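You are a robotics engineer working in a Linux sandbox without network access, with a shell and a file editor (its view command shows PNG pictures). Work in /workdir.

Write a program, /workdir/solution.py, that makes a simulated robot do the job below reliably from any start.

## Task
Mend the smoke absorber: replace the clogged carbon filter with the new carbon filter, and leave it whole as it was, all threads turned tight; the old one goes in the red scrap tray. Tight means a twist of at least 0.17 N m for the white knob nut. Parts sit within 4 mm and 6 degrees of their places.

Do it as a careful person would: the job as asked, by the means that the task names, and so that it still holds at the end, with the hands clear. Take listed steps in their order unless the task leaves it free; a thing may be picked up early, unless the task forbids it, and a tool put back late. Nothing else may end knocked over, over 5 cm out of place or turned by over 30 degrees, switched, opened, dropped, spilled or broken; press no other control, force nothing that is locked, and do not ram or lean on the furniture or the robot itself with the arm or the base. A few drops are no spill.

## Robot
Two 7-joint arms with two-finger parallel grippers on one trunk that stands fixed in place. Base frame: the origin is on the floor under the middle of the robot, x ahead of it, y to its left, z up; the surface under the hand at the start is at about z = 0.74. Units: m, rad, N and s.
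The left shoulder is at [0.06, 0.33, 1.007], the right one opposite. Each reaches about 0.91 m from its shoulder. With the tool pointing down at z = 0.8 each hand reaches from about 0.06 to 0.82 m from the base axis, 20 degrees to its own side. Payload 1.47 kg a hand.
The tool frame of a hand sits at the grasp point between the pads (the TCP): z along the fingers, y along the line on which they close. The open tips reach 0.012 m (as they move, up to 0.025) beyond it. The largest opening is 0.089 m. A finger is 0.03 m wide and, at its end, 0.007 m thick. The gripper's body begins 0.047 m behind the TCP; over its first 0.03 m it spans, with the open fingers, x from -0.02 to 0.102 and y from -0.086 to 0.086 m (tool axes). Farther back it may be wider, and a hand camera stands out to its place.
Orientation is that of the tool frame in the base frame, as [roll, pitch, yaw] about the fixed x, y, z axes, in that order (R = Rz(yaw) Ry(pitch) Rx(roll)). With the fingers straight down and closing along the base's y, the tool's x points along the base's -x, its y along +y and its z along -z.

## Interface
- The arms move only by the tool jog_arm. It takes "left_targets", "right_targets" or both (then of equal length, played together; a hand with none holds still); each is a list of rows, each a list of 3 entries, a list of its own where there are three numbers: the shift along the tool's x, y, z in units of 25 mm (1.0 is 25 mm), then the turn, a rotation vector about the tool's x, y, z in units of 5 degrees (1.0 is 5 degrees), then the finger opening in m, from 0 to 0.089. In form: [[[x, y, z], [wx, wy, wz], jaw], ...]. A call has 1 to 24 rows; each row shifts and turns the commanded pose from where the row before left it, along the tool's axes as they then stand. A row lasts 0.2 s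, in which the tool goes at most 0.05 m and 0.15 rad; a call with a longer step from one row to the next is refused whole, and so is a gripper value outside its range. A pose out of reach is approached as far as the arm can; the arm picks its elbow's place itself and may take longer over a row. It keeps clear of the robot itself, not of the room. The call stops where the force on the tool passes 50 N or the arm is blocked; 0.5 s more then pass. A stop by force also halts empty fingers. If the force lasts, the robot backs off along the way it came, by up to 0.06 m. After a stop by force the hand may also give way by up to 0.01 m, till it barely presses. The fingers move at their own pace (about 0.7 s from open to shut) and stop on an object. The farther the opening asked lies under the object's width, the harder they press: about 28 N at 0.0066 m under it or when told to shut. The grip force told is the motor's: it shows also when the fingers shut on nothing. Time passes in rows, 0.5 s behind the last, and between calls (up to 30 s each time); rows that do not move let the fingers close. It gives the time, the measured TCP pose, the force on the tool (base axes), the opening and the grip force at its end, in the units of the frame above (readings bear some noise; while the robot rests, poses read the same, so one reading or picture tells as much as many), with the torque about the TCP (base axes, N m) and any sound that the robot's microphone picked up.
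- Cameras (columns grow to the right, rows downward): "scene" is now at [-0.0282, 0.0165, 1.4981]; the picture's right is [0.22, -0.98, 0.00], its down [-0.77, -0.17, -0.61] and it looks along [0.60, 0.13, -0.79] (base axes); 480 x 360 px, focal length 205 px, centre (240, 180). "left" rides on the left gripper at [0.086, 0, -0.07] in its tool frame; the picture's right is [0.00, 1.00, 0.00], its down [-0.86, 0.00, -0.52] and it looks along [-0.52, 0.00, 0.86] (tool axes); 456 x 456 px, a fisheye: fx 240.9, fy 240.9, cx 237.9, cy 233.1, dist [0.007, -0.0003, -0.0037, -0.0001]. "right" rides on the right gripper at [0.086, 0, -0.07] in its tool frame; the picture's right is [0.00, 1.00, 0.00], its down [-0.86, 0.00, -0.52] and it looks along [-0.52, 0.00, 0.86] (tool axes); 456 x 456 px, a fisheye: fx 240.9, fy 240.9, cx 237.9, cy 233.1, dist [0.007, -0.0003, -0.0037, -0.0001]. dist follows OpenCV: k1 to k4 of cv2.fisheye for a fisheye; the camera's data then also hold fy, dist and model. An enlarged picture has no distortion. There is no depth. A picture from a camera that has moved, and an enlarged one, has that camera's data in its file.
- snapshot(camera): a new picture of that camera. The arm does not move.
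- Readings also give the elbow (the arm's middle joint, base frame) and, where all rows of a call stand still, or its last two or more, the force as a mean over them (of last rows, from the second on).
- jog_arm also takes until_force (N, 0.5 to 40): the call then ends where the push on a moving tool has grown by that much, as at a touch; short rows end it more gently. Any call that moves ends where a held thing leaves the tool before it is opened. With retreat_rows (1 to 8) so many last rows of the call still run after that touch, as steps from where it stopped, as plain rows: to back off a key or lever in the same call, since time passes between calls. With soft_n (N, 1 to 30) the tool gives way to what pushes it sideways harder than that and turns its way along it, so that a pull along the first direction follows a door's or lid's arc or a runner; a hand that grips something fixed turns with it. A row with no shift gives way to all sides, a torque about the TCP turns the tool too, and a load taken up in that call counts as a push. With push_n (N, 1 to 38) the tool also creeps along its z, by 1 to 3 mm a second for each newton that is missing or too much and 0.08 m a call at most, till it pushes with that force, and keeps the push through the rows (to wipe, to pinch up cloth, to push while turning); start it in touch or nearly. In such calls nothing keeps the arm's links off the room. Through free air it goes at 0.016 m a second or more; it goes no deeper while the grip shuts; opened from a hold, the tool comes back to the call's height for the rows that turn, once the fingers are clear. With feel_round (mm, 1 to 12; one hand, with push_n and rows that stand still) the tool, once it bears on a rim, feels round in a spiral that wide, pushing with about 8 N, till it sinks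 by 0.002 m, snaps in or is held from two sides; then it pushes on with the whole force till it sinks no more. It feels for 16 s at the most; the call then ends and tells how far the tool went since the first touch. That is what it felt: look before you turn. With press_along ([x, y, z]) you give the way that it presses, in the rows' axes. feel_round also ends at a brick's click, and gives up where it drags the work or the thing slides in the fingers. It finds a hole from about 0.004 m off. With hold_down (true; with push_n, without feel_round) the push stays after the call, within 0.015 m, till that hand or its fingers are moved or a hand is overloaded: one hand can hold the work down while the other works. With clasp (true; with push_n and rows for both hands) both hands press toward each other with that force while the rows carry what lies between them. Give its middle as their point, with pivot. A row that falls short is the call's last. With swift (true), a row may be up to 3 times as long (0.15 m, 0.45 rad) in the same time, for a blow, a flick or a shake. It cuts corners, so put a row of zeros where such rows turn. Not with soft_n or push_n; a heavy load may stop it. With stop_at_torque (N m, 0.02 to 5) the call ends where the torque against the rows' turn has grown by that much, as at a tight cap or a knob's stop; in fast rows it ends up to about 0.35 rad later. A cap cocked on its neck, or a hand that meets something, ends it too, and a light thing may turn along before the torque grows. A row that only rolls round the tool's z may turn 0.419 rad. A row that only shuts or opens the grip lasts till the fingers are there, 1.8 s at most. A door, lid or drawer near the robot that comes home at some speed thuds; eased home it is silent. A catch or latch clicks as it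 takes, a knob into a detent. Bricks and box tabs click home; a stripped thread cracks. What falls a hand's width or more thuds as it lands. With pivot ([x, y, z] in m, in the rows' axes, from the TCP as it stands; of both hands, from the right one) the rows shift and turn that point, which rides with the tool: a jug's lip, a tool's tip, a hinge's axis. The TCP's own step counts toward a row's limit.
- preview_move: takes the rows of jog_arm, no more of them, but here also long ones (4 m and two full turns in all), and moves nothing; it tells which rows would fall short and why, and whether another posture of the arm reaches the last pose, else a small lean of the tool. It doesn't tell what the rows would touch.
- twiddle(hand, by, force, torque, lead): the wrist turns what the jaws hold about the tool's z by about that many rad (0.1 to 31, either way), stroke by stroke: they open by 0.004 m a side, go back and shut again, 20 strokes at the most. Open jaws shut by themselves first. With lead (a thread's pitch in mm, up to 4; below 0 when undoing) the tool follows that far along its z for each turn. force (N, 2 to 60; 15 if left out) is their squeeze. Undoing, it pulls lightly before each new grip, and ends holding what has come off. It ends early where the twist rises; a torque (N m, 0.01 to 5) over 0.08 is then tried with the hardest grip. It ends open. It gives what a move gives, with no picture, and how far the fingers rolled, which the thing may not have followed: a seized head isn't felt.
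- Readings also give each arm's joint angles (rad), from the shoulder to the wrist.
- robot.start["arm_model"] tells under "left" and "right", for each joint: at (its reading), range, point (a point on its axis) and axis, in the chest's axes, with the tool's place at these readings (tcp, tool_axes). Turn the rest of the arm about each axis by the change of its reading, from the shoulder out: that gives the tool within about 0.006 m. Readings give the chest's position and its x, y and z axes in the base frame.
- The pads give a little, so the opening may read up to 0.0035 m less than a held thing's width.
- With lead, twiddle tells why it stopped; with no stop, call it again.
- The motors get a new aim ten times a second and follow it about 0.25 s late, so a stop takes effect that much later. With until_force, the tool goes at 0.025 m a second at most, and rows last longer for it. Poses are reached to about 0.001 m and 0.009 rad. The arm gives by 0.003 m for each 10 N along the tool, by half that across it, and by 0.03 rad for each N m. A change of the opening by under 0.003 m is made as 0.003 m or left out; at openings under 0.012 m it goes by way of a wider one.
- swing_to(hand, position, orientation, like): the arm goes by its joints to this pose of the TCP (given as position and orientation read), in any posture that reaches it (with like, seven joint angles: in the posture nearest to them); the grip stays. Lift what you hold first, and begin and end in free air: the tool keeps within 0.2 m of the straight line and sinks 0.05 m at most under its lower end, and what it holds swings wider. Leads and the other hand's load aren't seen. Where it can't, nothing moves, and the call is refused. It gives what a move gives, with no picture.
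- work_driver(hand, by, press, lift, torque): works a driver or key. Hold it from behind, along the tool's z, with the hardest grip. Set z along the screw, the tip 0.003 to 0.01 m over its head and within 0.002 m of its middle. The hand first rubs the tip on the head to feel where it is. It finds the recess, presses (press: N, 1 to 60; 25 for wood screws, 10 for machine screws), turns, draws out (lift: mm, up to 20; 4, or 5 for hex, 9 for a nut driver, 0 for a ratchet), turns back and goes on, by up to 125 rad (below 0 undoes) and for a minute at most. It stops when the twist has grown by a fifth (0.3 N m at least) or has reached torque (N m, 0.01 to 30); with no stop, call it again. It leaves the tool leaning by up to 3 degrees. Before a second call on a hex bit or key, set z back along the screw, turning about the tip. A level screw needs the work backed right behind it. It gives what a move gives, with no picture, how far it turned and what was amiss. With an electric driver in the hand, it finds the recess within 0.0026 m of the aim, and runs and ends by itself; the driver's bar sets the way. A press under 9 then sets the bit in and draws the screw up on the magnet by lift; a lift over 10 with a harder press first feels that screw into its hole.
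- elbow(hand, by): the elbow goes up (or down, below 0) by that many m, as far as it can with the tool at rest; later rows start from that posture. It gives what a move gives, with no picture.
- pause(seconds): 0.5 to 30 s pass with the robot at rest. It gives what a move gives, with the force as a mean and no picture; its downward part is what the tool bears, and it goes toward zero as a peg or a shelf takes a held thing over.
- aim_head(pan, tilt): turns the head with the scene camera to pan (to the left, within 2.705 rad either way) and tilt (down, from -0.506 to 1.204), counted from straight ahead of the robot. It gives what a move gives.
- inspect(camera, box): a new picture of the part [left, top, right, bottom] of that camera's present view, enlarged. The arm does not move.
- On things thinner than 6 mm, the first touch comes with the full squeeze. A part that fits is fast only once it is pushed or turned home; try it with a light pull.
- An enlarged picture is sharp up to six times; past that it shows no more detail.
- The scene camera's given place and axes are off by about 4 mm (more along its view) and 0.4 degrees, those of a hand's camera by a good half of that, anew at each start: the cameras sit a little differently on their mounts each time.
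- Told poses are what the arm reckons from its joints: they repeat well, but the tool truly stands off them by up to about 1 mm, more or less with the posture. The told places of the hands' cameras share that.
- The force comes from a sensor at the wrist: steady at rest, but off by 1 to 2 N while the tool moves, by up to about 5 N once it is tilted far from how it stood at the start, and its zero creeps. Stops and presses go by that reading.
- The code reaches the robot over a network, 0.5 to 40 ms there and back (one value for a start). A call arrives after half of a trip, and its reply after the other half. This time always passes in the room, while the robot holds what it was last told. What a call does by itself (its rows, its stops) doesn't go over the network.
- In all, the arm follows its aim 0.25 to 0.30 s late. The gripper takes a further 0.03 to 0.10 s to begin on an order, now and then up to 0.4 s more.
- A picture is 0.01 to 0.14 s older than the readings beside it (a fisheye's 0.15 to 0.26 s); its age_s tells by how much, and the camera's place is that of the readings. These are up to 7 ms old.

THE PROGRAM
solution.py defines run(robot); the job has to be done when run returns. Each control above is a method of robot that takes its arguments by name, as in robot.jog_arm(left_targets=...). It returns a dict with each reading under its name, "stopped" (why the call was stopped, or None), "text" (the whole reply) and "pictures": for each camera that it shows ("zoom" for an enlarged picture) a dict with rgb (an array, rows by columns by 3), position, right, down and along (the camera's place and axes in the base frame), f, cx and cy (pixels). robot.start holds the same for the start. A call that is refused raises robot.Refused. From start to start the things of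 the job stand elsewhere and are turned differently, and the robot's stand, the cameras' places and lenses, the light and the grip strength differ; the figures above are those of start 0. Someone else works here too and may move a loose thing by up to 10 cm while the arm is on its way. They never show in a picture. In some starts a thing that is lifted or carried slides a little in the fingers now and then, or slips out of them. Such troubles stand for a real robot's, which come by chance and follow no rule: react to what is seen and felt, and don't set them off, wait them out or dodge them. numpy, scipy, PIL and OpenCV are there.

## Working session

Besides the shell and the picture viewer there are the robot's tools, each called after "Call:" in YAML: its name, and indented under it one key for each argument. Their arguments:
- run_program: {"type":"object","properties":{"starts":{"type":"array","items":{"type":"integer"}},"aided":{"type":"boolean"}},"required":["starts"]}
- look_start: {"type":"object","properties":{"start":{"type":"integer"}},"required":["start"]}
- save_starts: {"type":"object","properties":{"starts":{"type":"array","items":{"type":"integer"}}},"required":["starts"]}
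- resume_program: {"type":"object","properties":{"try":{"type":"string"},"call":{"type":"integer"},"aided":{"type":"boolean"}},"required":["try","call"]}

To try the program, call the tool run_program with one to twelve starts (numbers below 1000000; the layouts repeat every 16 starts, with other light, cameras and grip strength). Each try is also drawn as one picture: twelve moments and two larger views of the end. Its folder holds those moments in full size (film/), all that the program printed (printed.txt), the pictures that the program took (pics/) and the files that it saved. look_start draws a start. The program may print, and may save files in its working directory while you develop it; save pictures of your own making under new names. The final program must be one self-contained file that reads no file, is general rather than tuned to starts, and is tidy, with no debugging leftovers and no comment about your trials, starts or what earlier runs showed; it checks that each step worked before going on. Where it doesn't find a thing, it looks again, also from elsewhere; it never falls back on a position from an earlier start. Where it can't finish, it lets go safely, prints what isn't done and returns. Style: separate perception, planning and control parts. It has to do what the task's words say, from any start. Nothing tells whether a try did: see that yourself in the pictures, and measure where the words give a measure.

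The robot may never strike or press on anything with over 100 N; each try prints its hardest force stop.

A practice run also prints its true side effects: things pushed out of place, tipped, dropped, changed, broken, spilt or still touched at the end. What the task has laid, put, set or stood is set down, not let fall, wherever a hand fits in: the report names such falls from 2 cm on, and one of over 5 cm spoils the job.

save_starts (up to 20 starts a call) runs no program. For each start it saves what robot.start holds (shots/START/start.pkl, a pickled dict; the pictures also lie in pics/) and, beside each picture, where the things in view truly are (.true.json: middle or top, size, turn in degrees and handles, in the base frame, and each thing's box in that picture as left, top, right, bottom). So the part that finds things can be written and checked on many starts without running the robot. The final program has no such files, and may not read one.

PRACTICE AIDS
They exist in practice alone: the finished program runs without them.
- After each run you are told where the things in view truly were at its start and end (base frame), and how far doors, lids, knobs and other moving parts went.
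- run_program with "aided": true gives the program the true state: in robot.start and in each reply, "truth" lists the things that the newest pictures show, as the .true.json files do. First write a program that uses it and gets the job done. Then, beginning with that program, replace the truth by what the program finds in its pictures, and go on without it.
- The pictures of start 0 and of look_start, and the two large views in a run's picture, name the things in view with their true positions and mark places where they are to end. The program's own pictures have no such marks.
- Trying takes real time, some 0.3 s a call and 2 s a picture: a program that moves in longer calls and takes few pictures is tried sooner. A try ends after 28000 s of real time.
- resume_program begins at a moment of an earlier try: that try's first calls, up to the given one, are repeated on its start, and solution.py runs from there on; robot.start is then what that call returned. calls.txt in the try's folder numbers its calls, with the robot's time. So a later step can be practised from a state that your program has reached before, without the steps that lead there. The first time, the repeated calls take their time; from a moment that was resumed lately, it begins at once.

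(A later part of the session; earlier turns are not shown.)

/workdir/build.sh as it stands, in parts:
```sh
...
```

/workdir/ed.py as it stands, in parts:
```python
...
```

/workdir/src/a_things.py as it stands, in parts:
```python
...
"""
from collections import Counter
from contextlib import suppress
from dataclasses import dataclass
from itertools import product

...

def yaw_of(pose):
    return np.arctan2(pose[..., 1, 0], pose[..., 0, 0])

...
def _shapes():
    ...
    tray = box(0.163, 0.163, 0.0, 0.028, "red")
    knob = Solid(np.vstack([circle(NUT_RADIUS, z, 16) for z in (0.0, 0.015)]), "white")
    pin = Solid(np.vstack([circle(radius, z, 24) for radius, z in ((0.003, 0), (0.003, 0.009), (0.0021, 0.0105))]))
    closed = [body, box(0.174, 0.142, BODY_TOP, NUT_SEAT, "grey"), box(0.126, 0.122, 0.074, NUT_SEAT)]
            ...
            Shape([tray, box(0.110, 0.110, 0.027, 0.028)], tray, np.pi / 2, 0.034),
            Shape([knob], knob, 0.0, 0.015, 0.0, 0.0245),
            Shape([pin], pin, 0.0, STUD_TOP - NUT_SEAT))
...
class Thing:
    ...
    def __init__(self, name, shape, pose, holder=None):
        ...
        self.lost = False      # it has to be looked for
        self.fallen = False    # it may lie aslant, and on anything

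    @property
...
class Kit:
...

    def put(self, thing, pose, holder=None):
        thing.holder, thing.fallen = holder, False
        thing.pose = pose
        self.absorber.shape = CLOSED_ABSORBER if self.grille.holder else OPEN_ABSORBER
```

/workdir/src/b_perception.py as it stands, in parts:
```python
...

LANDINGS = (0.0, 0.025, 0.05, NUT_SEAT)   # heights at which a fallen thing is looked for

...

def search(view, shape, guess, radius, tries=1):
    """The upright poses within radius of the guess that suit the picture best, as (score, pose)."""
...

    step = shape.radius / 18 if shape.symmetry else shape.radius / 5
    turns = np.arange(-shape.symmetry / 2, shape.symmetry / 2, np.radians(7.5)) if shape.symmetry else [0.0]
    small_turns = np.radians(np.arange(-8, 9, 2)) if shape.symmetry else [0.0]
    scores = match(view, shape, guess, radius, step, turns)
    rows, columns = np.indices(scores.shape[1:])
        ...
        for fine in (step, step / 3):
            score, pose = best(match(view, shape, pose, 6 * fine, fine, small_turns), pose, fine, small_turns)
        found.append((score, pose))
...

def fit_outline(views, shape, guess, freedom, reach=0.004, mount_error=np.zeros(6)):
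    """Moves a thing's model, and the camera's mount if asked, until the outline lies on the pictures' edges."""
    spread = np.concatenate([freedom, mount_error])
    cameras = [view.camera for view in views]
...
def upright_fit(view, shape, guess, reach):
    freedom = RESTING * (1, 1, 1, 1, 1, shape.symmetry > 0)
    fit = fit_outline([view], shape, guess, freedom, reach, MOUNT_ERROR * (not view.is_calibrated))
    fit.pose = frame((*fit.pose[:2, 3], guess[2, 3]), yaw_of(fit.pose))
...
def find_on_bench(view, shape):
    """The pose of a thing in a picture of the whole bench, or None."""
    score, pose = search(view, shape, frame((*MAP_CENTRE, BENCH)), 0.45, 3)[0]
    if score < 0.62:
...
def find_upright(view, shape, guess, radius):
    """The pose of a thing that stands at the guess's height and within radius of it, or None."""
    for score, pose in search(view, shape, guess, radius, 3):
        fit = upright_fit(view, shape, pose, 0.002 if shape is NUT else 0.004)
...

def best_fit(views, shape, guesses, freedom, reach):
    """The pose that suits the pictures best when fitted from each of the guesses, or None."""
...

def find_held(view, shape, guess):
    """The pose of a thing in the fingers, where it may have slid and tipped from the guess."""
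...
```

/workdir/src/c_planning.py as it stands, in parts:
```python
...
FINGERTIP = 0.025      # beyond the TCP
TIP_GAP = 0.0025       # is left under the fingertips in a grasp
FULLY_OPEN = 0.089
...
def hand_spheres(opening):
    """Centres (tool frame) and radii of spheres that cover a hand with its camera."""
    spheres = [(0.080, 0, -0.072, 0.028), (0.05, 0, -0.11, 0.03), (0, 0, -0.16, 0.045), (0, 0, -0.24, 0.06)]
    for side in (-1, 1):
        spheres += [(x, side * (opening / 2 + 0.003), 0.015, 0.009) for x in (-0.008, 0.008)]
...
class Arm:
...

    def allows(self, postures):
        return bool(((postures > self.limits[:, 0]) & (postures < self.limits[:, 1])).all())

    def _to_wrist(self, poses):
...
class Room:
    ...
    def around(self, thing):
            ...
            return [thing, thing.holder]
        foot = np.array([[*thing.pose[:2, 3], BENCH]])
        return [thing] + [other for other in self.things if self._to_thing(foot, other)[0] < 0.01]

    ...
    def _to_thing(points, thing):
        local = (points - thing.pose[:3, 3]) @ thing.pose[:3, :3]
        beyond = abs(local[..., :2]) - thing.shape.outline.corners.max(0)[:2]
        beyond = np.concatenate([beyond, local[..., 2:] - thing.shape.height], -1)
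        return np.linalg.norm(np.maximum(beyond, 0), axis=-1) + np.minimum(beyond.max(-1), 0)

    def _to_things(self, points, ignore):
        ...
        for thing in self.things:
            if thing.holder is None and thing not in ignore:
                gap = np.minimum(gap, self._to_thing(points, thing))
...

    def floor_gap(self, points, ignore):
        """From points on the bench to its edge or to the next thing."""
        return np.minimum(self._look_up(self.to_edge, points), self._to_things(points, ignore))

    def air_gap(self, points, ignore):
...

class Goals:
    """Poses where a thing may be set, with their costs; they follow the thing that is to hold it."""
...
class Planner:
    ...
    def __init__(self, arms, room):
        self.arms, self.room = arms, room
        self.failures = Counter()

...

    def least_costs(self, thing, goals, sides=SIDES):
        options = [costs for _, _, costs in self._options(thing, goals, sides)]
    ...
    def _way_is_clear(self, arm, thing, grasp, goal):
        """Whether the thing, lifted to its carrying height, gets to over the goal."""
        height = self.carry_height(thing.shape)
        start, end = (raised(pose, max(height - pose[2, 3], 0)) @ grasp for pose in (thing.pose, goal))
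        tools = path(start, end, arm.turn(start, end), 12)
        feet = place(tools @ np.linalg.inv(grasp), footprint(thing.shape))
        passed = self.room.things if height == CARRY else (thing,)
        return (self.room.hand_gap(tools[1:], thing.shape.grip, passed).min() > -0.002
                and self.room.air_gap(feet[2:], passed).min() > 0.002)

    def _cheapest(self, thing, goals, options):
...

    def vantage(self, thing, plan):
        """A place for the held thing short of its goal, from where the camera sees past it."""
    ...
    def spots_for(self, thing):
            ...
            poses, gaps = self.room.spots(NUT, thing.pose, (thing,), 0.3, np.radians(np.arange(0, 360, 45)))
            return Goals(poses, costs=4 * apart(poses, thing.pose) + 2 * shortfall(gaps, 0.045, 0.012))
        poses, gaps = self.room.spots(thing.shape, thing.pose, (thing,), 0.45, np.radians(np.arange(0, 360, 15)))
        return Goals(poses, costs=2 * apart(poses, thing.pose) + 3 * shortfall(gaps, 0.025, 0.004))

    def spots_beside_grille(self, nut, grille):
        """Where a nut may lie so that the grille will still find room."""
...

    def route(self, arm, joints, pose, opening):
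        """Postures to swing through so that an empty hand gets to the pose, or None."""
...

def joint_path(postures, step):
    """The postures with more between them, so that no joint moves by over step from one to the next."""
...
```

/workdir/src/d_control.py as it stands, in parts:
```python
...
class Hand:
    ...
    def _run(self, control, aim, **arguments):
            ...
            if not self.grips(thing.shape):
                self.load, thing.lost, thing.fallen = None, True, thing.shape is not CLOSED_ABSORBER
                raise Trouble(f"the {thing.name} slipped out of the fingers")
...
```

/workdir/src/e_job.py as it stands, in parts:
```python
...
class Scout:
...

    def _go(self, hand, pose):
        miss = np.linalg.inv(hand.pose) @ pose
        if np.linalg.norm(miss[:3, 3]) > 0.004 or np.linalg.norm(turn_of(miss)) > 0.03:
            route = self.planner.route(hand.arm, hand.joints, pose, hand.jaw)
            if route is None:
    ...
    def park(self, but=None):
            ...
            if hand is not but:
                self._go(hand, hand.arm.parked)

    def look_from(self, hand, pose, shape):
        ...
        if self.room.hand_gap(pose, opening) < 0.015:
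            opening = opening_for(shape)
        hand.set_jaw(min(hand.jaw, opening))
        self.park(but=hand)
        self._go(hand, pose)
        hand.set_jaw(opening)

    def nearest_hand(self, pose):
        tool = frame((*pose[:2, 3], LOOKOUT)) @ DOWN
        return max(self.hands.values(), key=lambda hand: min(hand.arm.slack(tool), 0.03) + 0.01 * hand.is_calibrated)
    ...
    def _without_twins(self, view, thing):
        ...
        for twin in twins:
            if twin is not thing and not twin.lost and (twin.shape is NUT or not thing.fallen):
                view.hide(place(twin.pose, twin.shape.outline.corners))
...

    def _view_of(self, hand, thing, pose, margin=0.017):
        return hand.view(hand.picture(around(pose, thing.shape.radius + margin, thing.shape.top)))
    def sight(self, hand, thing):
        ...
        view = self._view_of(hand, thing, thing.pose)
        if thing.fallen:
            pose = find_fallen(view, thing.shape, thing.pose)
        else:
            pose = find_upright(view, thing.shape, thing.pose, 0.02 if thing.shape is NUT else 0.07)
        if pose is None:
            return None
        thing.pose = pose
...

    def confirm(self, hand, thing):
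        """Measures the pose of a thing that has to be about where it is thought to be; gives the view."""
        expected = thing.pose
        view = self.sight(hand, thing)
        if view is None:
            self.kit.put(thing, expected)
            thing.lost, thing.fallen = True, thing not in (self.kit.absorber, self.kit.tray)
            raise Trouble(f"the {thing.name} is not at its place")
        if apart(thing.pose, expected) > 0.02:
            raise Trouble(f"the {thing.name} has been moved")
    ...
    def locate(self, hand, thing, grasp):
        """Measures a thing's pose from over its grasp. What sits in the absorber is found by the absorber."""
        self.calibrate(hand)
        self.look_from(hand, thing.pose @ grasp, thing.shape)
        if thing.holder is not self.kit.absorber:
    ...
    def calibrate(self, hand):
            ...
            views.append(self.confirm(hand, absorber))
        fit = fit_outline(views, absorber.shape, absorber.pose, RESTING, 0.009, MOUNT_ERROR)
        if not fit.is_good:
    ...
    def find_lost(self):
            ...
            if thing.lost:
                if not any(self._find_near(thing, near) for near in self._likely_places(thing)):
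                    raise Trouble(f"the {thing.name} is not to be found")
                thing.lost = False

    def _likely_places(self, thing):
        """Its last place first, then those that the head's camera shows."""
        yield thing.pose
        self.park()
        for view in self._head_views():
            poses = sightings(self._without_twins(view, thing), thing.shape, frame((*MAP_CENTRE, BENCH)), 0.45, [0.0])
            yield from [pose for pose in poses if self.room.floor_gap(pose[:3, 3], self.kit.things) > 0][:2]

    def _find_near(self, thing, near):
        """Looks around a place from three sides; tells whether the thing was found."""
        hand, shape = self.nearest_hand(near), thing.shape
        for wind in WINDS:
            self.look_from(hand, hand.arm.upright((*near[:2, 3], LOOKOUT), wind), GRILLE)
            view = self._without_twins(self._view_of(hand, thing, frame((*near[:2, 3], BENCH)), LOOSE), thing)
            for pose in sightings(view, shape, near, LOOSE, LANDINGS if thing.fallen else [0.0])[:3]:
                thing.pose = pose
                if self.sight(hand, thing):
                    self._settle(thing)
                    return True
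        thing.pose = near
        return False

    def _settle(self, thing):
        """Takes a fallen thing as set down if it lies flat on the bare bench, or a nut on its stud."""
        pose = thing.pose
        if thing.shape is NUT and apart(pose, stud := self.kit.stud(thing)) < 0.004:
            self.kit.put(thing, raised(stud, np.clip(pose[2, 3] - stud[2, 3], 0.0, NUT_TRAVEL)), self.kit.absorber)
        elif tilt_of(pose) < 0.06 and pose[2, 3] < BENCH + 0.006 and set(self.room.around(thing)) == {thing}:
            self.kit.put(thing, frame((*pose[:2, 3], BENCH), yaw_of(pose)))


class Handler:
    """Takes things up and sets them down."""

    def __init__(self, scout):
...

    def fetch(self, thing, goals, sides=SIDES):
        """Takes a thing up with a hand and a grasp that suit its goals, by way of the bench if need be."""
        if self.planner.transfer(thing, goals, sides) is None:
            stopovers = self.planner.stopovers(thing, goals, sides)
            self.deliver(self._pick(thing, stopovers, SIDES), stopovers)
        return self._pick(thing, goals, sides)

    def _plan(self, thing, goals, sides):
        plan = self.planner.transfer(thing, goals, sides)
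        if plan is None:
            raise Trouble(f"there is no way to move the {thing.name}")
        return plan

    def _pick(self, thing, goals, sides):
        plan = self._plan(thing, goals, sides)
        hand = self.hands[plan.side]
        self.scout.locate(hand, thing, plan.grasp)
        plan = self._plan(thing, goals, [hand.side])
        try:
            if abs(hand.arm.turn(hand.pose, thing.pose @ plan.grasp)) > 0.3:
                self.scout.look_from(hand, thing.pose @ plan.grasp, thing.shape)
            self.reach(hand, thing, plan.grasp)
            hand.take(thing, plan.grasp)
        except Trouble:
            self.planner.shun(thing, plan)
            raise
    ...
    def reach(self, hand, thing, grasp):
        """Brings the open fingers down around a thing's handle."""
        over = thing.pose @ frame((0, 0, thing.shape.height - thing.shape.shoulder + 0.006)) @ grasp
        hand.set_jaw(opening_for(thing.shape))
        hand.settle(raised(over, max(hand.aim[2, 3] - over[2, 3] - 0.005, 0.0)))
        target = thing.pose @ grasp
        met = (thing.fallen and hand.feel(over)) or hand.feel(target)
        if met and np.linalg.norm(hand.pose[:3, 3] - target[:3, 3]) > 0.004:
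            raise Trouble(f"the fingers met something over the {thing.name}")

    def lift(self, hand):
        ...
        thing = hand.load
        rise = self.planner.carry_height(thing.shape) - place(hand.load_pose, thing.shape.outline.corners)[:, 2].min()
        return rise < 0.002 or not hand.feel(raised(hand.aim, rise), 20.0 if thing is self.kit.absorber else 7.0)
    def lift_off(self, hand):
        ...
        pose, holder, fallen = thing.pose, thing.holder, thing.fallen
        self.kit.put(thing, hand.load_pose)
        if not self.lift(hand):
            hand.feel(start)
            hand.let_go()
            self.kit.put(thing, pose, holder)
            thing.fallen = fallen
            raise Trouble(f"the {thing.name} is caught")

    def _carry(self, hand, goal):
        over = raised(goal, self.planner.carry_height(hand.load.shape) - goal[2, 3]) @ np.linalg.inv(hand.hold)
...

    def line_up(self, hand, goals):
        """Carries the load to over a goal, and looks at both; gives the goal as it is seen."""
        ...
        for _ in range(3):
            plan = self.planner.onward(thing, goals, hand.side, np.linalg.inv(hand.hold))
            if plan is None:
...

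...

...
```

View /workdir/m.png

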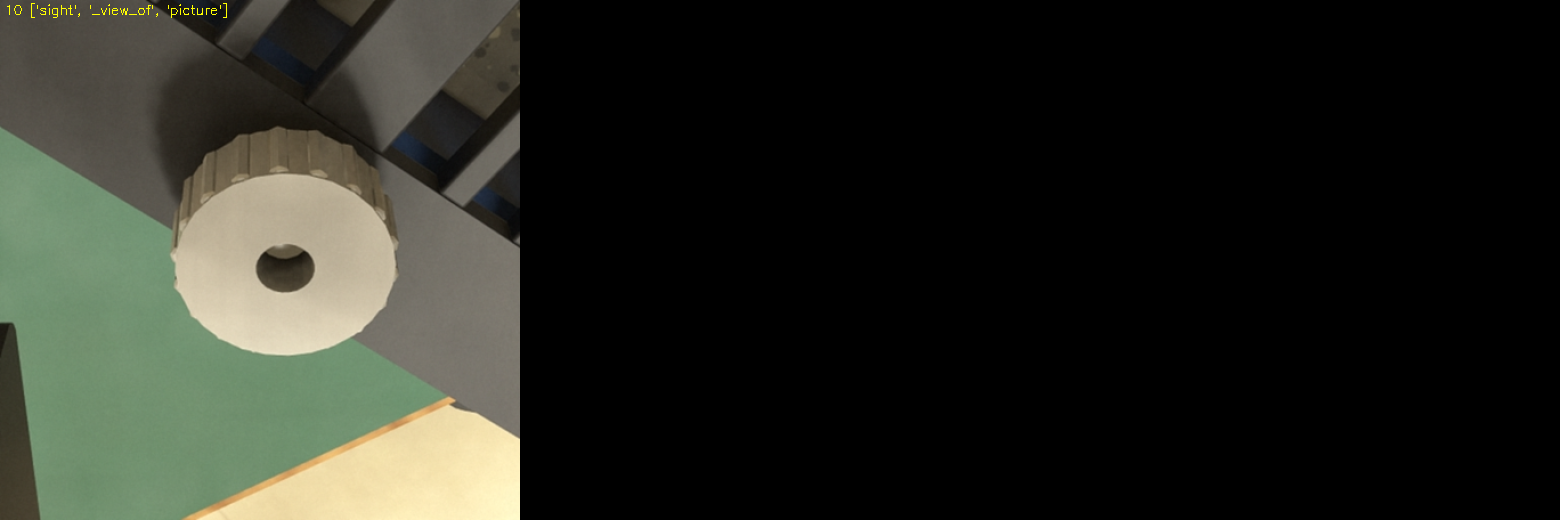

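```bash
cd /workdir; grep -h EVENT runs/0*/log.txt | cut -c1-150 | grep -v 'tilt [1-9]' | awk '{print}' | head -40; grep -c . /dev/null; cat > t7.py <<'E'
from ev import *
S=pickle.load(open(glob.glob('shots/*/start.pkl')[0],'rb'))
arm=Arm('left',S)
for lean in (-30,30,55):
  for pos in ((0.4,0.2),(0.55,0.05),(0.7,0.1),(0.8,0.2)):
    row=[]
    for wind in (0,0.8,1.57,2.3,2.8,-0.8,-1.57,-2.3):
        up=arm.upright((*pos,BENCH+0.035),wind)
        p=up@frame((0,0,.025))@offset(turn=(0,np.radians(lean),0))@frame((0,0,-.025))
        q=arm.posture(p); t,pts,_=arm.forward(q)
        ok=np.linalg.norm(t-p)<0.003
        row.append(f"{'ok' if ok and arm.allows(q[None]) else 'IK' if not ok else 'LIM'} s{arm.slack(p)*100:.0f} h{(pts[4:,2].min()-BENCH)*100:.0f} q5{q[4]:.1f} q6{q[5]:.1f} e{q[6]-arm.wind(p):.1f}")
    print(lean,pos,' | '.join(row))
print(arm.points, arm.at)
E
python t7.py
```

```text
EVENT smoke absorber moved [755. 206. 799.] -> [765. 213. 783.] tilt 0
EVENT absorber grille moved [747. 201. 837.] -> [765. 213. 822.] tilt 0
EVENT clogged carbon filter moved [752. 205. 808.] -> [766. 214. 792.] tilt 0
EVENT smoke absorber moved [623.  35. 783.] -> [622.  41. 783.] tilt 0
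EVENT new carbon filter moved [623.  34. 792.] -> [623.  41. 792.] tilt 0
EVENT absorber grille moved [623.  35. 822.] -> [622.  42. 822.] tilt 0
EVENT new carbon filter moved [454. -64. 754.] -> [433. -15. 754.] tilt 0
EVENT new carbon filter moved [674. 138. 754.] -> [733. 164. 754.] tilt 0
0
-30 (0.4, 0.2) ok s21 h16 q50.0 q61.2 e0.0 | ok s24 h16 q50.3 q61.0 e-0.2 | ok s33 h16 q50.8 q60.8 e-0.5 | ok s42 h16 q51.4 q60.4 e-1.1 | ok s46 h16 q52.2 q60.2 e-2.0 | ok s24 h16 q5-0.3 q61.0 e0.2 | ok s33 h16 q5-0.8 q60.8 e0.5 | ok s42 h16 q5-1.4 q60.4 e1.1
-30 (0.55, 0.05) ok s1 h16 q50.0 q61.7 e0.0 | ok s5 h16 q50.3 q61.4 e-0.1 | ok s14 h16 q50.6 q61.0 e-0.4 | ok s23 h16 q51.1 q60.5 e-0.8 | ok s27 h16 q51.4 q60.1 e-1.2 | ok s5 h16 q5-0.3 q61.4 e0.1 | ok s14 h16 q5-0.6 q61.0 e0.4 | ok s23 h16 q5-1.1 q60.5 e0.8
-30 (0.7, 0.1) IK s-11 h17 q50.0 q61.9 e0.0 | IK s-7 h16 q50.3 q61.8 e0.0 | ok s3 h16 q50.6 q61.2 e-0.2 | ok s12 h16 q50.8 q60.6 e-0.6 | ok s15 h16 q50.8 q60.2 e-0.7 | IK s-7 h16 q5-0.3 q61.8 e-0.0 | ok s3 h16 q5-0.6 q61.2 e0.2 | ok s12 h16 q5-0.8 q60.6 e0.6
-30 (0.8, 0.2) IK s-18 h19 q50.0 q61.9 e0.0 | IK s-14 h18 q50.3 q61.8 e0.0 | IK s-4 h16 q50.5 q61.5 e-0.1 | ok s5 h16 q50.7 q60.7 e-0.4 | ok s8 h16 q50.5 q60.3 e-0.4 | IK s-14 h18 q5-0.3 q61.8 e-0.0 | IK s-4 h16 q5-0.5 q61.5 e0.1 | ok s5 h16 q5-0.7 q60.7 e0.4
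30 (0.4, 0.2) ok s47 h16 q50.0 q6-0.5 e-0.0 | ok s43 h16 q5-1.5 q60.4 e1.2 | ok s33 h16 q5-0.8 q60.8 e0.5 | ok s25 h16 q5-0.4 q61.0 e0.2 | ok s22 h16 q5-0.1 q61.1 e0.1 | ok s43 h16 q51.5 q60.4 e-1.2 | ok s33 h16 q50.8 q60.8 e-0.5 | ok s25 h16 q50.4 q61.0 e-0.2
30 (0.55, 0.05) ok s28 h16 q50.0 q6-0.2 e-0.0 | ok s24 h16 q5-1.1 q60.4 e0.9 | ok s14 h16 q5-0.6 q61.0 e0.4 | ok s5 h16 q5-0.3 q61.4 e0.1 | ok s2 h16 q5-0.1 q61.6 e0.0 | ok s24 h16 q51.1 q60.4 e-0.9 | ok s14 h16 q50.6 q61.0 e-0.4 | ok s5 h16 q50.3 q61.4 e-0.1
30 (0.7, 0.1) ok s16 h16 q5-0.0 q60.0 e0.0 | ok s12 h16 q5-0.8 q60.6 e0.6 | ok s3 h16 q5-0.6 q61.2 e0.2 | IK s-6 h16 q5-0.3 q61.8 e-0.0 | IK s-10 h17 q5-0.1 q61.9 e-0.0 | ok s12 h16 q50.8 q60.6 e-0.6 | ok s3 h16 q50.6 q61.2 e-0.2 | IK s-6 h16 q50.3 q61.8 e0.0
30 (0.8, 0.2) ok s9 h16 q5-0.0 q60.2 e0.0 | ok s5 h16 q5-0.7 q60.7 e0.4 | IK s-4 h16 q5-0.5 q61.5 e0.1 | IK s-13 h18 q5-0.3 q61.8 e-0.0 | IK s-17 h19 q5-0.1 q61.9 e-0.0 | ok s5 h16 q50.7 q60.7 e-0.4 | IK s-4 h16 q50.5 q61.5 e-0.1 | IK s-13 h18 q50.3 q61.8 e0.0
55 (0.4, 0.2) ok s45 h10 q50.0 q6-1.7 e0.0 | ok s43 h11 q5-1.7 q60.9 e1.5 | ok s28 h11 q5-0.9 q61.2 e0.6 | ok s16 h11 q5-0.4 q61.5 e0.2 | ok s11 h11 q5-0.2 q61.7 e0.0 | ok s43 h11 q51.7 q60.9 e-1.5 | ok s28 h11 q50.9 q61.2 e-0.6 | ok s16 h11 q50.4 q61.5 e-0.2
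55 (0.55, 0.05) ok s30 h10 q50.0 q6-1.0 e-0.0 | ok s26 h11 q5-1.7 q60.8 e1.5 | ok s10 h11 q5-0.9 q61.3 e0.5 | IK s-3 h11 q5-0.5 q62.1 e-0.1 | IK s-9 h13 q5-0.2 q62.3 e-0.0 | ok s26 h11 q51.7 q60.8 e-1.5 | ok s10 h11 q50.9 q61.3 e-0.5 | IK s-3 h11 q50.5 q62.1 e0.1
55 (0.7, 0.1) ok s20 h10 q50.0 q6-0.7 e-0.0 | ok s15 h11 q5-1.6 q60.8 e1.3 | ok s-0 h11 q5-0.9 q61.6 e0.1 | IK s-15 h15 q5-0.4 q62.1 e-0.1 | IK s-20 h17 q5-0.2 q62.2 e-0.0 | ok s15 h11 q51.6 q60.8 e-1.3 | ok s-0 h11 q50.9 q61.6 e-0.1 | IK s-15 h15 q50.4 q62.1 e0.1
55 (0.8, 0.2) ok s13 h10 q50.0 q6-0.5 e-0.0 | ok s8 h11 q5-1.4 q60.8 e1.1 | IK s-7 h12 q5-0.8 q61.6 e0.1 | IK s-22 h17 q5-0.4 q62.1 e-0.0 | IK s-27 h19 q5-0.1 q62.1 e-0.0 | ok s8 h11 q51.4 q60.8 e-1.1 | IK s-7 h12 q50.8 q61.6 e-0.1 | IK s-22 h17 q50.4 q62.1 e0.0
[[ 0.06  0.33  1.01]
 [ 0.06  0.33  1.01]
 [-0.05  0.38  1.28]
 [-0.    0.36  1.3 ]
 [ 0.33  0.25  1.32]
 [ 0.33  0.25  1.32]
 [ 0.4   0.23  1.22]] [ 0.42 -0.41 -0.1   2.13 -0.04  1.42 -2.81]
```

```bash
cd /workdir; cp -r src src_v2; cat > e1.py <<'E'
from ed import *
# ---- things
sub(A,'''    knob = Solid(np.vstack([circle(NUT_RADIUS, z, 16) for z in (0.0, 0.015)]), "white")
''','''    crown = [circle(NUT_RADIUS, z, 16) for z in (0.015, 0.014)]
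    nut = Solid(np.vstack([crown[0], circle(NUT_RADIUS, HUB_HEIGHT, 16), circle(NUT_HUB, 0.0, 16)]), "white")
''')
sub(A,'Shape([knob], knob, 0.0,','Shape([Solid(nut.corners), Solid(np.vstack(crown), "white")], nut, 0.0,')
sub(A,'''def yaw_of(pose):''','''def lowest(pose, points):
    return place(pose, points)[..., 2].min(-1)


def yaw_of(pose):''')
sub(A,'''        self.fallen = False    # it may lie aslant, and on anything
''','''        self.fallen = False    # it may lie any way up, and on anything

    @property
    def middle(self):
        return (self.pose @ frame((0, 0, self.shape.top / 2)))[:3, 3]
''')
sub(A,'''    def put(self, thing, pose, holder=None):
        thing.holder, thing.fallen = holder, False
''','''    def put(self, thing, pose, holder=None, fallen=False):
        thing.holder, thing.fallen = holder, fallen
''')
# ---- perception
cut(B,'def search(view,','    step = shape.radius / 18','''def search(views, shape, guess, radius, tries=1):
    """The upright poses within radius of the guess that suit the pictures best, as (score, pose)."""
    def scores_for(*arguments):
        return np.mean([match(view, shape, *arguments) for view in views], axis=0)

    def best(scores, around, step, turns):
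        turn, row, column = np.unravel_index(scores.argmax(), scores.shape)
        shift = (np.array([column, row]) - scores.shape[1] // 2) * step
        return scores.max(), frame(around[:3, 3] + [*shift, 0.0], yaw_of(around) + turns[turn])

''')
sub(B,'scores = match(view, shape, guess, radius, step, turns)','scores = scores_for(guess, radius, step, turns)')
sub(B,'best(match(view, shape, pose, 6 * fine, fine, small_turns), pose','best(scores_for(pose, 6 * fine, fine, small_turns), pose')
sub(B,'score, pose = search(view, shape, frame((*MAP','score, pose = search([view], shape, frame((*MAP')
sub(B,'in search(view, shape, guess, radius, 3)','in search([view], shape, guess, radius, 3)')
sub(B,'''def fit_outline(views, shape, guess, freedom, reach=0.004, mount_error=np.zeros(6)):
    """Moves a thing's model, and the camera's mount if asked, until the outline lies on the pictures' edges."""
    spread = np.concatenate([freedom, mount_error])''','''def fit_outline(views, shape, guess, freedom, reach):
    """Moves a thing's model, and the camera's mount if that is unknown, until the outline lies on the edges seen."""
    spread = np.concatenate([freedom, MOUNT_ERROR * (not views[0].is_calibrated)])''')
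sub(B,'fit_outline([view], shape, guess, freedom, reach, MOUNT_ERROR * (not view.is_calibrated))','fit_outline([view], shape, guess, freedom, reach)')
cut(B,'def best_fit(','def find_held','''def sightings(views, shape, centre, radius, heights, tries=4):
    """The likeliest places of a thing within radius of centre, with its foot at any of these heights."""
    hits = [hit for height in heights for hit in search(views, shape, frame((*centre[:2], height)), radius, tries)]
    poses = []
    for score, pose in sorted(hits, key=lambda hit: -hit[0]):
        if score > 0.25 and all(apart(pose, other) > shape.radius for other in poses):
            poses.append(pose)
    return poses


def attitudes(shape):
    """Turns, about its middle, from which to fit a thing that may lie any way up."""
    tilts = {0.0: 1, 0.8: 8, 1.57: 12, 2.3: 8, np.pi: 1} if shape is NUT else {0.0: 1, 0.3: 8}
    middle = frame((0, 0, shape.top / 2))
    return [middle @ offset(turn=turn) @ np.linalg.inv(middle)
            for tilt, count in tilts.items() for turn in circle(tilt, 0.0, count)]


def find_fallen(views, shape, middle):
    """The pose of a thing that lies anyhow with its middle about there, or None."""
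    heights = np.unique(np.maximum(middle[2] - shape.top / 2 + np.linspace(-0.016, 0.016, 9), BENCH - 0.004))
    for guess in sightings(views, shape, middle, shape.radius, heights, 1)[:1]:
        guesses = guess @ np.array(attitudes(shape))
        for _ in range(2):
            fits = [fit_outline(views, shape, guess, ANYHOW, 0.003 + shape.radius / 10) for guess in guesses]
            fits.sort(key=lambda fit: -fit.support * fit.count)
            guesses = [fit.pose for fit in fits[:3]]
        if fits[0].is_good:
            return oriented(views[-1], shape, fits[0].pose)
    return None


''')
sub(B,'LANDINGS = (0.0, 0.025, 0.05, NUT_SEAT)   # heights at which a fallen thing is looked for','LANDINGS = BENCH + np.linspace(0.0, NUT_SEAT, 5)   # heights at which a fallen thing is looked for')
E
python e1.py; cat > t6.py <<'E'
from ev import *
import ev
ims=[]
_f=ev.fit_outline; F=[]
def ff(*a): 
    f=_f(*a); F.append(f); return f
ev.fit_outline=ff
for r in ['014_start0','014_start3','014_start8','014_start12','014_start15']:
    P=pickle.load(open(f'runs/{r}/shots.pkl','rb')); L=open(f'runs/{r}/log.txt').read()
    ci=[int(m[1]) for m in re.finditer(r'picture (\d+) \w+\nXSHOT close',L)]; wi=[int(m[1]) for m in re.finditer(r'picture (\d+) \w+\nXSHOT wide',L)]
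    print(r,ci,wi)
    for s in P: s['kind']='x'
    for k in range(0,len(ci),3):
        S=[P[i] for i in ci[k:k+3]]; W=[view_of(P[i]) for i in wi[k:k+3]]
        V=[view_of(s) for s in S]
        # which thing is in the middle of the close view
        cands=[t for t in S[0]['truth'] if 'centre' in t and t['name'] in ('white knob nut','absorber grille','clogged carbon filter','new carbon filter')]
        t=min(cands,key=lambda t:sum(np.linalg.norm(v.project(np.array(t['centre']))-np.array(v.seen.shape[::-1])/2) for v in V))
        sh={'white knob nut':NUT,'absorber grille':GRILLE,'clogged carbon filter':CLOGGED_FILTER,'new carbon filter':FILTER}[t['name']]
        c=np.array(t['centre']); t0=time.time()
        hits=sightings(W,sh,c+(0.03,0.02,0),0.13,LANDINGS)
        print('  wide',t['name'],[((h[:3,3]-c+(0,0,sh.height/2))*1e3).round() for h in hits[:4]],len(hits),'%.1fs'%(time.time()-t0)); t0=time.time()
        h=min(hits,key=lambda h:np.linalg.norm(h[:2,3]-c[:2]))
        p=find_fallen(V,sh,h[:3,3]+(0,0,sh.top/2)); f=max(F[-3:],key=lambda f:f.support*f.count)
        print('  tilt',t['tilt'],'got %.0f'%np.degrees(tilt_of(f.pose)),p is not None,(place(f.pose,[[0,0,sh.height/2]])[0]-c)*1e3,'sup %.2f n %d'%(f.support,f.count),'%.1fs'%(time.time()-t0))
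        ims+=[cv2.resize(draw(v,sh,f.pose,k=1,reach=.001,gain=1),(260,260)) for v in V]
mont(ims,6)
E
python t6.py
```

```text
014_start0 [9, 11, 13] [10, 12, 14]
  wide white knob nut [array([-1., -0.,  0.]), array([ 95., -49.,  75.]), array([-90., -58.,  75.]), array([133.,  83.,   0.])] 12 0.2s
  tilt 180 got 178 True [-0.42  0.22 -0.69] sup 0.75 n 191 0.8s
014_start3 [11, 13, 15] [12, 14, 16]
  wide white knob nut [array([-1.,  0.,  0.]), array([ 33., 134.,  19.]), array([ 92., -57.,  75.]), array([-61., 148.,  19.])] 9 0.2s
  tilt 180 got 179 True [-0.66  0.04  0.  ] sup 0.78 n 197 0.8s
014_start8 [14, 16, 18] [15, 17, 19]
  wide white knob nut [array([-2.,  0., -6.]), array([ -80., -106.,   32.]), array([-67., 138.,  13.]), array([-79., 126.,  -6.])] 10 0.2s
  tilt 90 got 90 True [-0.26  0.43 -1.13] sup 0.73 n 170 0.8s
014_start12 [11, 13, 15] [12, 14, 16]
  wide white knob nut [array([-2., -2., -7.]), array([133., -69.,  31.]), array([-109.,    8.,   12.]), array([132., -57.,  49.])] 15 0.2s
  tilt 129 got 129 True [-1.24  0.28 -0.27] sup 0.80 n 198 0.8s
014_start15 [13, 15, 17] [14, 16, 18]
  wide white knob nut [array([ 1., -0., -4.]), array([ -8., 132.,  -4.]), array([ 27., 133.,  -4.]), array([ 17., 125.,  15.])] 10 0.2s
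  tilt 45 got 45 True [-0.34 -0.59 -0.88] sup 0.78 n 162 0.8s
```

```bash
cd /workdir; cat > e2.py <<'E'
from ed import *
sub(A,'from collections import Counter\n','')
sub(C,'TIP_GAP = 0.0025 ','FINGER_ENDS = np.array([(-0.015, 0.0, FINGERTIP), (0.015, 0.0, FINGERTIP)])\nTIP_GAP = 0.0025 ')
sub(C,'''    spheres = [(0.080, 0, -0.072, 0.028), (0.05, 0, -0.11, 0.03), (0, 0, -0.16, 0.045), (0, 0, -0.24, 0.06)]
''','''    spheres = [(0.080, 0, -0.072, 0.028), (0.05, 0, -0.11, 0.03), (-0.035, 0, -0.14, 0.035), (0, 0, -0.16, 0.045),
               (0, 0, -0.24, 0.06)]
''')
sub(C,'''    def allows(self, postures):
        return bool(((postures > self.limits[:, 0]) & (postures < self.limits[:, 1])).all())
''','''    def reaches(self, pose):
        joints = self.posture(pose)
        within = (joints > self.limits[:, 0]) & (joints < self.limits[:, 1])
        return within.all() and np.allclose(self.forward(joints)[0], pose, atol=0.005)
''')
sub(C,'if self._to_thing(foot, other)[0] < 0.01]','if self._to_thing(foot, other)[0] < 0.001]')
sub(C,'foot = np.array([[*thing.pose[:2, 3], BENCH]])','foot = np.array([[*thing.middle[:2], BENCH]])')
cut(C,'        local = (points - thing.pose[:3, 3])','        return np.linalg.norm(np.maximum(beyond','''        half = np.array([*thing.shape.outline.corners.max(0)[:2], thing.shape.height / 2])
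        beyond = abs((points - thing.pose[:3, 3]) @ thing.pose[:3, :3] - (0, 0, half[2])) - half
''')
sub(C,'if thing.holder is None and thing not in ignore:','if thing.holder is None and not thing.lost and thing not in ignore:')
sub(C,'''    def floor_gap(self, points, ignore):
        """From points on the bench to its edge or to the next thing."""
        return np.minimum(self._look_up(self.to_edge, points), self._to_things(points, ignore))
''','''    def edge_gap(self, points):
        """From points to the edge of the free bench."""
        return self._look_up(self.to_edge, points)

    def floor_gap(self, points, ignore):
        """From points on the bench to its edge or to the next thing."""
        return np.minimum(self.edge_gap(points), self._to_things(points, ignore))
''')
sub(C,'''class Goals:''','''def righted(grasp):
    """The pose nearest to upright in which a nut in this grasp can be let go on the floor, and how far it drops."""
    leans = [DOWN @ offset(turn=(0, lean, 0)) for lean in np.radians(np.arange(-30, 56, 5))]
    tool = min(leans, key=lambda tool: tilt_of(tool @ np.linalg.inv(grasp)))
    pose = tool @ np.linalg.inv(grasp)
    foot, tips = lowest(pose, NUT.outline.corners), lowest(tool, FINGER_ENDS)
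    return frame((*-pose[:2, 3], -min(foot, tips))) @ pose, max(foot - tips, 0.0)


def righting_grasps(pose):
    """Grasps across the knob of a fallen nut, with their costs: the more they can right it, the better."""
    knob, axis = place(pose, [(0, 0, (HUB_HEIGHT + NUT.top) / 2)])[0], pose[:3, 2]
    floor = lowest(pose, NUT.outline.corners) + 0.0015
    yaws = np.arctan2(axis[1], axis[0]) + np.radians(np.arange(0, 360, 30 if abs(axis[2]) > 0.98 else 180))
    for yaw, lean, aside in product(yaws, np.radians([0, -15, 15, -30, 30]), np.linspace(-0.008, 0.008, 5)):
        tool = frame(knob, yaw) @ DOWN @ offset(turn=(0, lean, 0)) @ frame((aside, 0, -FINGERTIP))
        depth = min((lowest(tool, FINGER_ENDS) - floor) / np.cos(lean), 0.007)
        grasp = np.linalg.inv(pose) @ tool @ frame((0, 0, depth))
        rest, drop = righted(grasp)
        yield grasp, 2 * tilt_of(rest) + 60 * drop + 0.3 * abs(lean) + 20 * abs(aside) + shortfall(depth, 0.004, 0.0)


class Goals:''')
cut(C,'        self.failures = Counter()','    def least_costs','''        self.failures = []

    @staticmethod
    def carry_height(thing):
        return BENCH + NUDGE if thing.shape is CLOSED_ABSORBER else CARRY + 0.025 * thing.fallen

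    def shun(self, thing, plan):
        """Makes a grasp that has failed less likely to be chosen again."""
        self.failures.append((thing, plan.side, thing.pose @ plan.grasp))

    def _stance_costs(self, arm, thing, poses, grasp, ignore):
        """Of holding a thing at these poses and at carrying height over them."""
        tools = poses @ grasp
        lifted = tools.copy()
        lifted[:, 2, 3] += np.maximum(self.carry_height(thing) - poses[:, 2, 3], 0)
        winds = abs(arm.wind(tools))
        costs = shortfall(arm.slack(lifted), 0.02, 0.0) + shortfall(WRIST_TURN - winds, 0.4, 0.0)
        costs[(tools[:, 2, 2] > -0.75) & (winds < 1.2)] = np.inf   # a deep lean toward the shoulder folds the wrist
        some = np.isfinite(costs)
        costs[some] += 2 * shortfall(self.room.hand_gap(tools[some], opening_for(thing.shape), ignore), 0.015, -0.002)
        return costs

    def _pick_cost(self, side, thing, grasp):
        """Of taking a thing up with this grasp."""
        tool = thing.pose @ grasp
        failures = sum(np.allclose(tool, other, atol=0.15) for *who, other in self.failures if who == [thing, side])
        return failures + self._stance_costs(self.arms[side], thing, thing.pose[None], grasp, self.room.around(thing))[0]

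    def _goal_costs(self, arm, thing, grasp, goals):
        """Of setting a thing at each of the goals with this grasp."""
        turns = arm.turn(thing.pose @ grasp, goals.poses @ grasp)
        costs = goals.costs + 0.1 * abs(turns)
        if thing.shape is CLOSED_ABSORBER:
            costs[abs(turns) > np.pi] = np.inf
        return costs + self._stance_costs(arm, thing, goals.poses, grasp, (thing, goals.holder))

    def _options(self, thing, goals, sides):
        """For each arm and grasp that can take the thing: the costs of setting it at each goal."""
        for side, (grasp, cost) in product(sides, grasps(thing.shape)):
            cost += self._pick_cost(side, thing, grasp) + tilt_of(thing.pose @ grasp @ DOWN) * thing.fallen
            if np.isfinite(cost):
                yield side, grasp, cost + self._goal_costs(self.arms[side], thing, grasp, goals)

''')
sub(C,'''        height = self.carry_height(thing.shape)
''','''        height = self.carry_height(thing)
''')
sub(C,'passed = self.room.things if height == CARRY else (thing,)','passed = self.room.things if height >= CARRY else (thing,)')
sub(C,'''        return (self.room.hand_gap(tools[1:], thing.shape.grip, passed).min() > -0.002
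                and self.room.air_gap(feet[2:], passed).min() > 0.002)''','''        return (self.room.hand_gap(tools[1:], thing.shape.grip, passed).min() > -0.002
                and self.room.air_gap(feet[2:], passed).min() > 0.002
                and (not thing.fallen or arm.reaches(start) and arm.reaches(end)))''')
sub(C,'''    def vantage(self, thing, plan):''','''    def righting(self, nut, sides=SIDES):
        """The best way to take a fallen nut to a free spot and nearer to upright, or None."""
        options = [(cost + self._pick_cost(side, nut, grasp), side, grasp)
                   for (grasp, cost), side in product(righting_grasps(nut.pose), sides)]
        for cost, side, grasp in sorted(options, key=lambda option: option[0])[:30]:
            if np.isfinite(cost) and (plan := self.onward(nut, self.landings(nut, grasp), side, grasp)):
                return plan
        return None

    def vantage(self, thing, plan):''')
sub(C,'''            return Goals(poses, costs=4 * apart(poses, thing.pose) + 2 * shortfall(gaps, 0.045, 0.012))
''','''            return Goals(poses, costs=4 * apart(poses, thing.pose) + 2 * shortfall(gaps, 0.045, 0.012)
                         + shortfall(self.room.edge_gap(poses[:, :3, 3]), 0.09, 0.012))
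''')
sub(C,'''    def spots_beside_grille(''','''    def landings(self, nut, grasp):
        """Where a fallen nut in this grasp may be let go: it needs room to topple and to be taken again."""
        spots = self.spots_for(nut)
        gaps = self.room.floor_gap(spots.poses[:, :3, 3], (nut,))
        return Goals(spots.poses @ righted(grasp)[0], costs=spots.costs + 4 * shortfall(gaps, 0.11, 0.012))

    def spots_beside_grille(''')
cut(C,'    def route(self','def joint_path','''    def route(self, arm, joints, pose, opening, ignore):
        """Postures to swing through so that the hand gets to the pose, or None."""
        tool, best, widest = arm.forward(joints)[0], None, -0.012
        for height in (0.0, BENCH + 0.2, BOARD_TOP + 0.06):
            stops = [arm.drawn_in(raised(end, height - end[2, 3])) for end in (tool, pose) if end[2, 3] < height - 0.01]
            postures = [arm.posture(stop) for stop in stops + [pose]]
            between = joint_path([joints] + postures, 0.15)
            gaps = self.room.hand_gap(np.array([arm.forward(q)[0] for q in between]), opening, ignore)
            margin = min(gaps.min() - min(0.015, gaps[0] - 0.002, gaps[-1] - 0.002), 0.0)
            if margin > widest and all(map(arm.reaches, stops + [pose])):
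                best, widest = postures, margin
        return best


''')

# ---- job
sub(J,'''    def _go(self, hand, pose):
''','''    def go(self, hand, pose):
        """Swings a hand to a pose, round what is in the way."""
''')
sub(J,'self._go(','self.go(',9)
sub(J,'self.planner.route(hand.arm, hand.joints, pose, hand.jaw)','self.planner.route(hand.arm, hand.joints, pose, hand.gap, [hand.load])')
sub(J,'''            opening = opening_for(shape)
        hand.set_jaw(min''','''            opening = opening_for(shape)
        while self.room.hand_gap(pose, opening) < 0.003:
            pose = hand.arm.drawn_in(frame((0.0, -0.02 * pose[1, 3], 0.01)) @ pose)
        hand.set_jaw(min''')
cut(J,'    def _view_of(self','    def confirm','''    def _view_of(self, hand, shape, pose, margin=0.017):
        return hand.view(hand.picture(around(pose, shape.radius + margin, shape.top)))

    def _views_around(self, hand, thing, middle, margin):
        """Views from three sides of a place where a thing may lie."""
        foot, views = frame(middle - (0, 0, thing.shape.top / 2)), []
        for wind in WINDS:
            self.look_from(hand, hand.arm.upright(middle + (0, 0, 0.05 + margin / 2), wind), thing.shape)
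            views.append(self._without_twins(self._view_of(hand, thing.shape, foot, margin), thing))
        return views

    def sight(self, hand, thing):
        """Measures an upright thing's pose from where the hand is; gives the view, or None if it does not show."""
        view = self._view_of(hand, thing.shape, thing.pose)
        pose = find_upright(view, thing.shape, thing.pose, 0.02 if thing.shape is NUT else 0.07)
        if pose is None:
            return None
        thing.pose = pose
        return view

    def examine(self, hand, thing, middle):
        """Measures the pose of a thing that lies anyhow with its middle about there; tells whether it shows."""
        pose = find_fallen(self._views_around(hand, thing, middle, 0.025), thing.shape, middle)
        if pose is not None:
            self.kit.put(thing, pose, fallen=True)
        return pose is not None

''')
cut(J,'        view = self.sight(hand, thing)\n        if view is None:','        if apart(thing.pose, expected)','''        view = self.sight(hand, thing)
        if view is None:
            raise self.missed(thing)
''')
sub(J,'''    def confirm(self''','''    def missed(self, thing):
        """Marks a thing as lost; gives the trouble that this is."""
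        self.kit.put(thing, thing.pose)
        thing.lost = True
        return Trouble(f"the {thing.name} is not at its place")

    def confirm(self''')
sub(J,'''        self.calibrate(hand)
        self.look_from(hand, thing.pose @ grasp''','''        if thing.fallen:
            if not self.examine(hand, thing, thing.middle):
                raise self.missed(thing)
            return
        self.calibrate(hand)
        self.look_from(hand, thing.pose @ grasp''')
sub(J,'RESTING, 0.009, MOUNT_ERROR)','RESTING, 0.009)')
sub(J,'if twin is not thing and not twin.lost and (twin.shape is NUT or not thing.fallen):','if twin is not thing and not twin.lost and (twin.shape is NUT or apart(twin.pose, thing.pose) > 0.2):')
cut(J,'                if not any(self._find_near','class Handler','''                if not any(self._find_near(thing, near) for near in self._likely_places(thing)):
                    raise Trouble(f"the {thing.name} is not to be found")
                thing.lost = False
                self._settle(thing)

    def _candidates(self, views, thing, centre, radius, heights):
        """The middles of the likeliest places of a thing over the bench."""
        poses = sightings(views, thing.shape, centre, radius, heights)
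        return [pose[:3, 3] + (0, 0, thing.shape.top / 2) for pose in poses if self.room.edge_gap(pose[:3, 3]) > -0.03]

    def _likely_places(self, thing):
        """Its last place first, then those that the head's camera shows."""
        yield thing.middle
        self.park()
        for view in self._head_views():
            yield from self._candidates([self._without_twins(view, thing)], thing, MAP_CENTRE, 0.45, [BENCH])[:2]

    def _find_near(self, thing, near):
        """Looks around a place, and then closely at what may be the thing; tells whether it was found."""
        hand = self.nearest_hand(near)
        views = self._views_around(hand, thing, np.array([*near[:2], BENCH + 0.04]), LOOSE)
        heights = [BENCH] if thing in (self.kit.absorber, self.kit.tray) else LANDINGS
        return any(self.examine(self.nearest_hand(middle), thing, middle)
                   for middle in self._candidates(views, thing, near, LOOSE, heights)[:2])

    def _settle(self, thing):
        """Takes a thing that was found as set down, if it stands level and free on the bench or on its stud."""
        pose, is_nut = thing.pose, thing.shape is NUT
        level = tilt_of(pose) < (0.2 if is_nut else 0.06)
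        foot = frame((*pose[:2, 3], BENCH), yaw_of(pose))
        free = self.room.floor_gap(foot[:3, 3], [thing]) > 0.035 and pose[2, 3] < BENCH + 0.006
        if level and is_nut and apart(pose, stud := self.kit.stud(thing)) < 0.004:
            self.kit.put(thing, raised(stud, np.clip(pose[2, 3] - stud[2, 3], 0.0, NUT_TRAVEL)), self.kit.absorber)
        elif level and free or thing in (self.kit.absorber, self.kit.tray):
            self.kit.put(thing, foot)


''')
sub(J,'''    def nearest_hand(self, pose):
        tool = frame((*pose[:2, 3], LOOKOUT)) @ DOWN''','''    def nearest_hand(self, point):
        tool = frame((*point[:2], LOOKOUT)) @ DOWN''')
sub(J,'nearest_hand(absorber.pose)','nearest_hand(absorber.middle)')
cut(J,'    def fetch(self','        try:\n            if abs(','''    def fetch(self, thing, goals, sides=SIDES):
        """Takes a thing up with a hand and a grasp that suit its goals, by way of the bench if need be."""
        if self.planner.transfer(thing, goals, sides) is None:
            stopovers = self.planner.stopovers(thing, goals, sides)
            self.deliver(self._pick(thing, partial(self.planner.transfer, thing, stopovers)), stopovers)
        return self._pick(thing, partial(self.planner.transfer, thing, goals), sides)

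    def right_nuts(self):
        """Brings fallen nuts upright onto free spots, in as many grasps as that takes."""
        for nut, _ in product(self.kit.nuts, range(6)):
            if nut.fallen:
                self._lay_down(self._pick(nut, partial(self.planner.righting, nut)))
                self.scout.find_lost()
        if any(nut.fallen for nut in self.kit.nuts):
            raise Trouble("a fallen nut does not stay upright")

    def _pick(self, thing, plan_for, sides=SIDES):
        """Looks at a thing, and takes it up as plan_for says; gives the hand."""
        if plan := plan_for(sides):
            hand = self.hands[plan.side]
            self.scout.locate(hand, thing, plan.grasp)
            plan = plan_for([hand.side])
        if plan is None:
            raise Trouble(f"there is no way to move the {thing.name}")
''')
sub(J,'            if abs(hand.arm.turn(hand.pose, thing.pose @ plan.grasp)) > 0.3:','            if thing.fallen or abs(hand.arm.turn(hand.pose, thing.pose @ plan.grasp)) > 0.3:')
cut(J,'        over = thing.pose @ frame((0, 0, thing.shape.height','        met = ','''        target = thing.pose @ grasp
        over = target @ frame((0, 0, -0.025 * thing.fallen))
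        hand.set_jaw(opening_for(thing.shape))
        hand.settle(raised(over, max(hand.aim[2, 3] - over[2, 3] - 0.005, 0.0)))
''')
sub(J,'self.planner.carry_height(thing.shape) - place(hand.load_pose, thing.shape.outline.corners)[:, 2].min()','self.planner.carry_height(thing) - lowest(hand.load_pose, thing.shape.outline.corners)')
sub(J,'''        self.kit.put(thing, hand.load_pose)
''','''        self.kit.put(thing, hand.load_pose, fallen=fallen)
''')
sub(J,'''            self.kit.put(thing, pose, holder)
            thing.fallen = fallen
''','''            self.kit.put(thing, pose, holder, fallen)
''')
cut(J,'    def _carry(self','    def line_up','''    def _over(self, hand, goal):
        """The tool's pose that has the load at its carrying height over a goal."""
        return raised(goal, self.planner.carry_height(hand.load) - goal[2, 3]) @ np.linalg.inv(hand.hold)

    def _carry(self, hand, goal):
        over = self._over(hand, goal)
        hand.glide(over, hand.arm.turn(hand.aim, over))

    def _onward(self, hand, goals):
        plan = self.planner.onward(hand.load, goals, hand.side, np.linalg.inv(hand.hold))
        if plan is None:
            raise Trouble(f"there is no way to bring the {hand.load.name} to its place")
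        return plan

''')
sub(J,'''            plan = self.planner.onward(thing, goals, hand.side, np.linalg.inv(hand.hold))
            if plan is None:
                raise Trouble(f"there is no way to bring the {thing.name} to its place")
''','''            plan = self._onward(hand, goals)
''')
sub(J,'''                    holder.lost = True
                    raise Trouble(f"the {holder.name} is not at its place")
''','''                    raise self.scout.missed(holder)
''')
sub(J,'''    def withdraw(self, hand):''','''    def _lay_down(self, hand):
        """Lets a fallen nut go on the bench, as near to upright as its grasp allows."""
        nut = hand.load
        goal = self._onward(hand, self.planner.landings(nut, np.linalg.inv(hand.hold))).goal
        self.scout.go(hand, self._over(hand, goal))
        if not self.lower(hand, goal):
            raise Trouble(f"the {nut.name} does not come down on the bench")
        hand.let_go()
        nut.lost = True
        self.withdraw(hand)

    def withdraw(self, hand):''')
sub(J,'''                self.deliver(hand, origin or self.planner.spots_for(hand.load))
''','''                if hand.load.fallen and hand.load.shape is NUT:
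                    self._lay_down(hand)
                else:
                    self.deliver(hand, origin or self.planner.spots_for(hand.load))
''')
sub(J,'''                self.scout.find_lost()
                return step()''','''                self.scout.find_lost()
                self.handler.right_nuts()
                return step()''')
sub(A,'from itertools','from functools import partial\nfrom itertools')
sub(D,'self.load, thing.lost, thing.fallen = None, True, thing.shape is not CLOSED_ABSORBER','self.load, thing.lost = None, True')
# ---- debug hooks
cut(Z,'    if any(x.name == \'best_fit\'','    log(f"    fit','''    if any(x.name == 'find_fallen' for x in traceback.extract_stack()[-4:]): D.setdefault('fits', []).append((f.support * f.count, f.support, f.count)); return f
''')
cut(Z,'_best_fit = best_fit','_search = search','''_find_fallen = find_fallen
def find_fallen(views, shape, *a):
    D['fits'] = [(0, 0, 0)]; p = _find_fallen(views, shape, *a)
    log(f"    fallen {[k for k, v in globals().items() if v is shape][0]} {p is not None} sup/n {np.array(max(D['fits'])[1:])}")
    return p
''')
sub(Z,'''    log(f"    search''','''    if any(x.name == 'sightings' for x in traceback.extract_stack()[-4:]) and a and a[0] == 1: return r
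    log(f"    search''')
sub(Z,"        if name == 'check_hold'","        if name == 'examine': log('EXAMINED', *names, r, versus(a[1], a[1].pose), f\"mytilt{np.degrees(tilt_of(a[1].pose)):.0f}\", a[2] * 1e3)\n        if name == 'check_hold'")
sub(Z,"measure_stud _find_near'","measure_stud _find_near examine'")
sub(Z,"give_up lift_off'","give_up lift_off _lay_down'")
E
python e2.py && ./build.sh dev; grep -n "allows" src/*.py
```

```text
2049 solution.py
src/e_job.py:361:        """Lets a fallen nut go on the bench, as near to upright as its grasp allows."""
```

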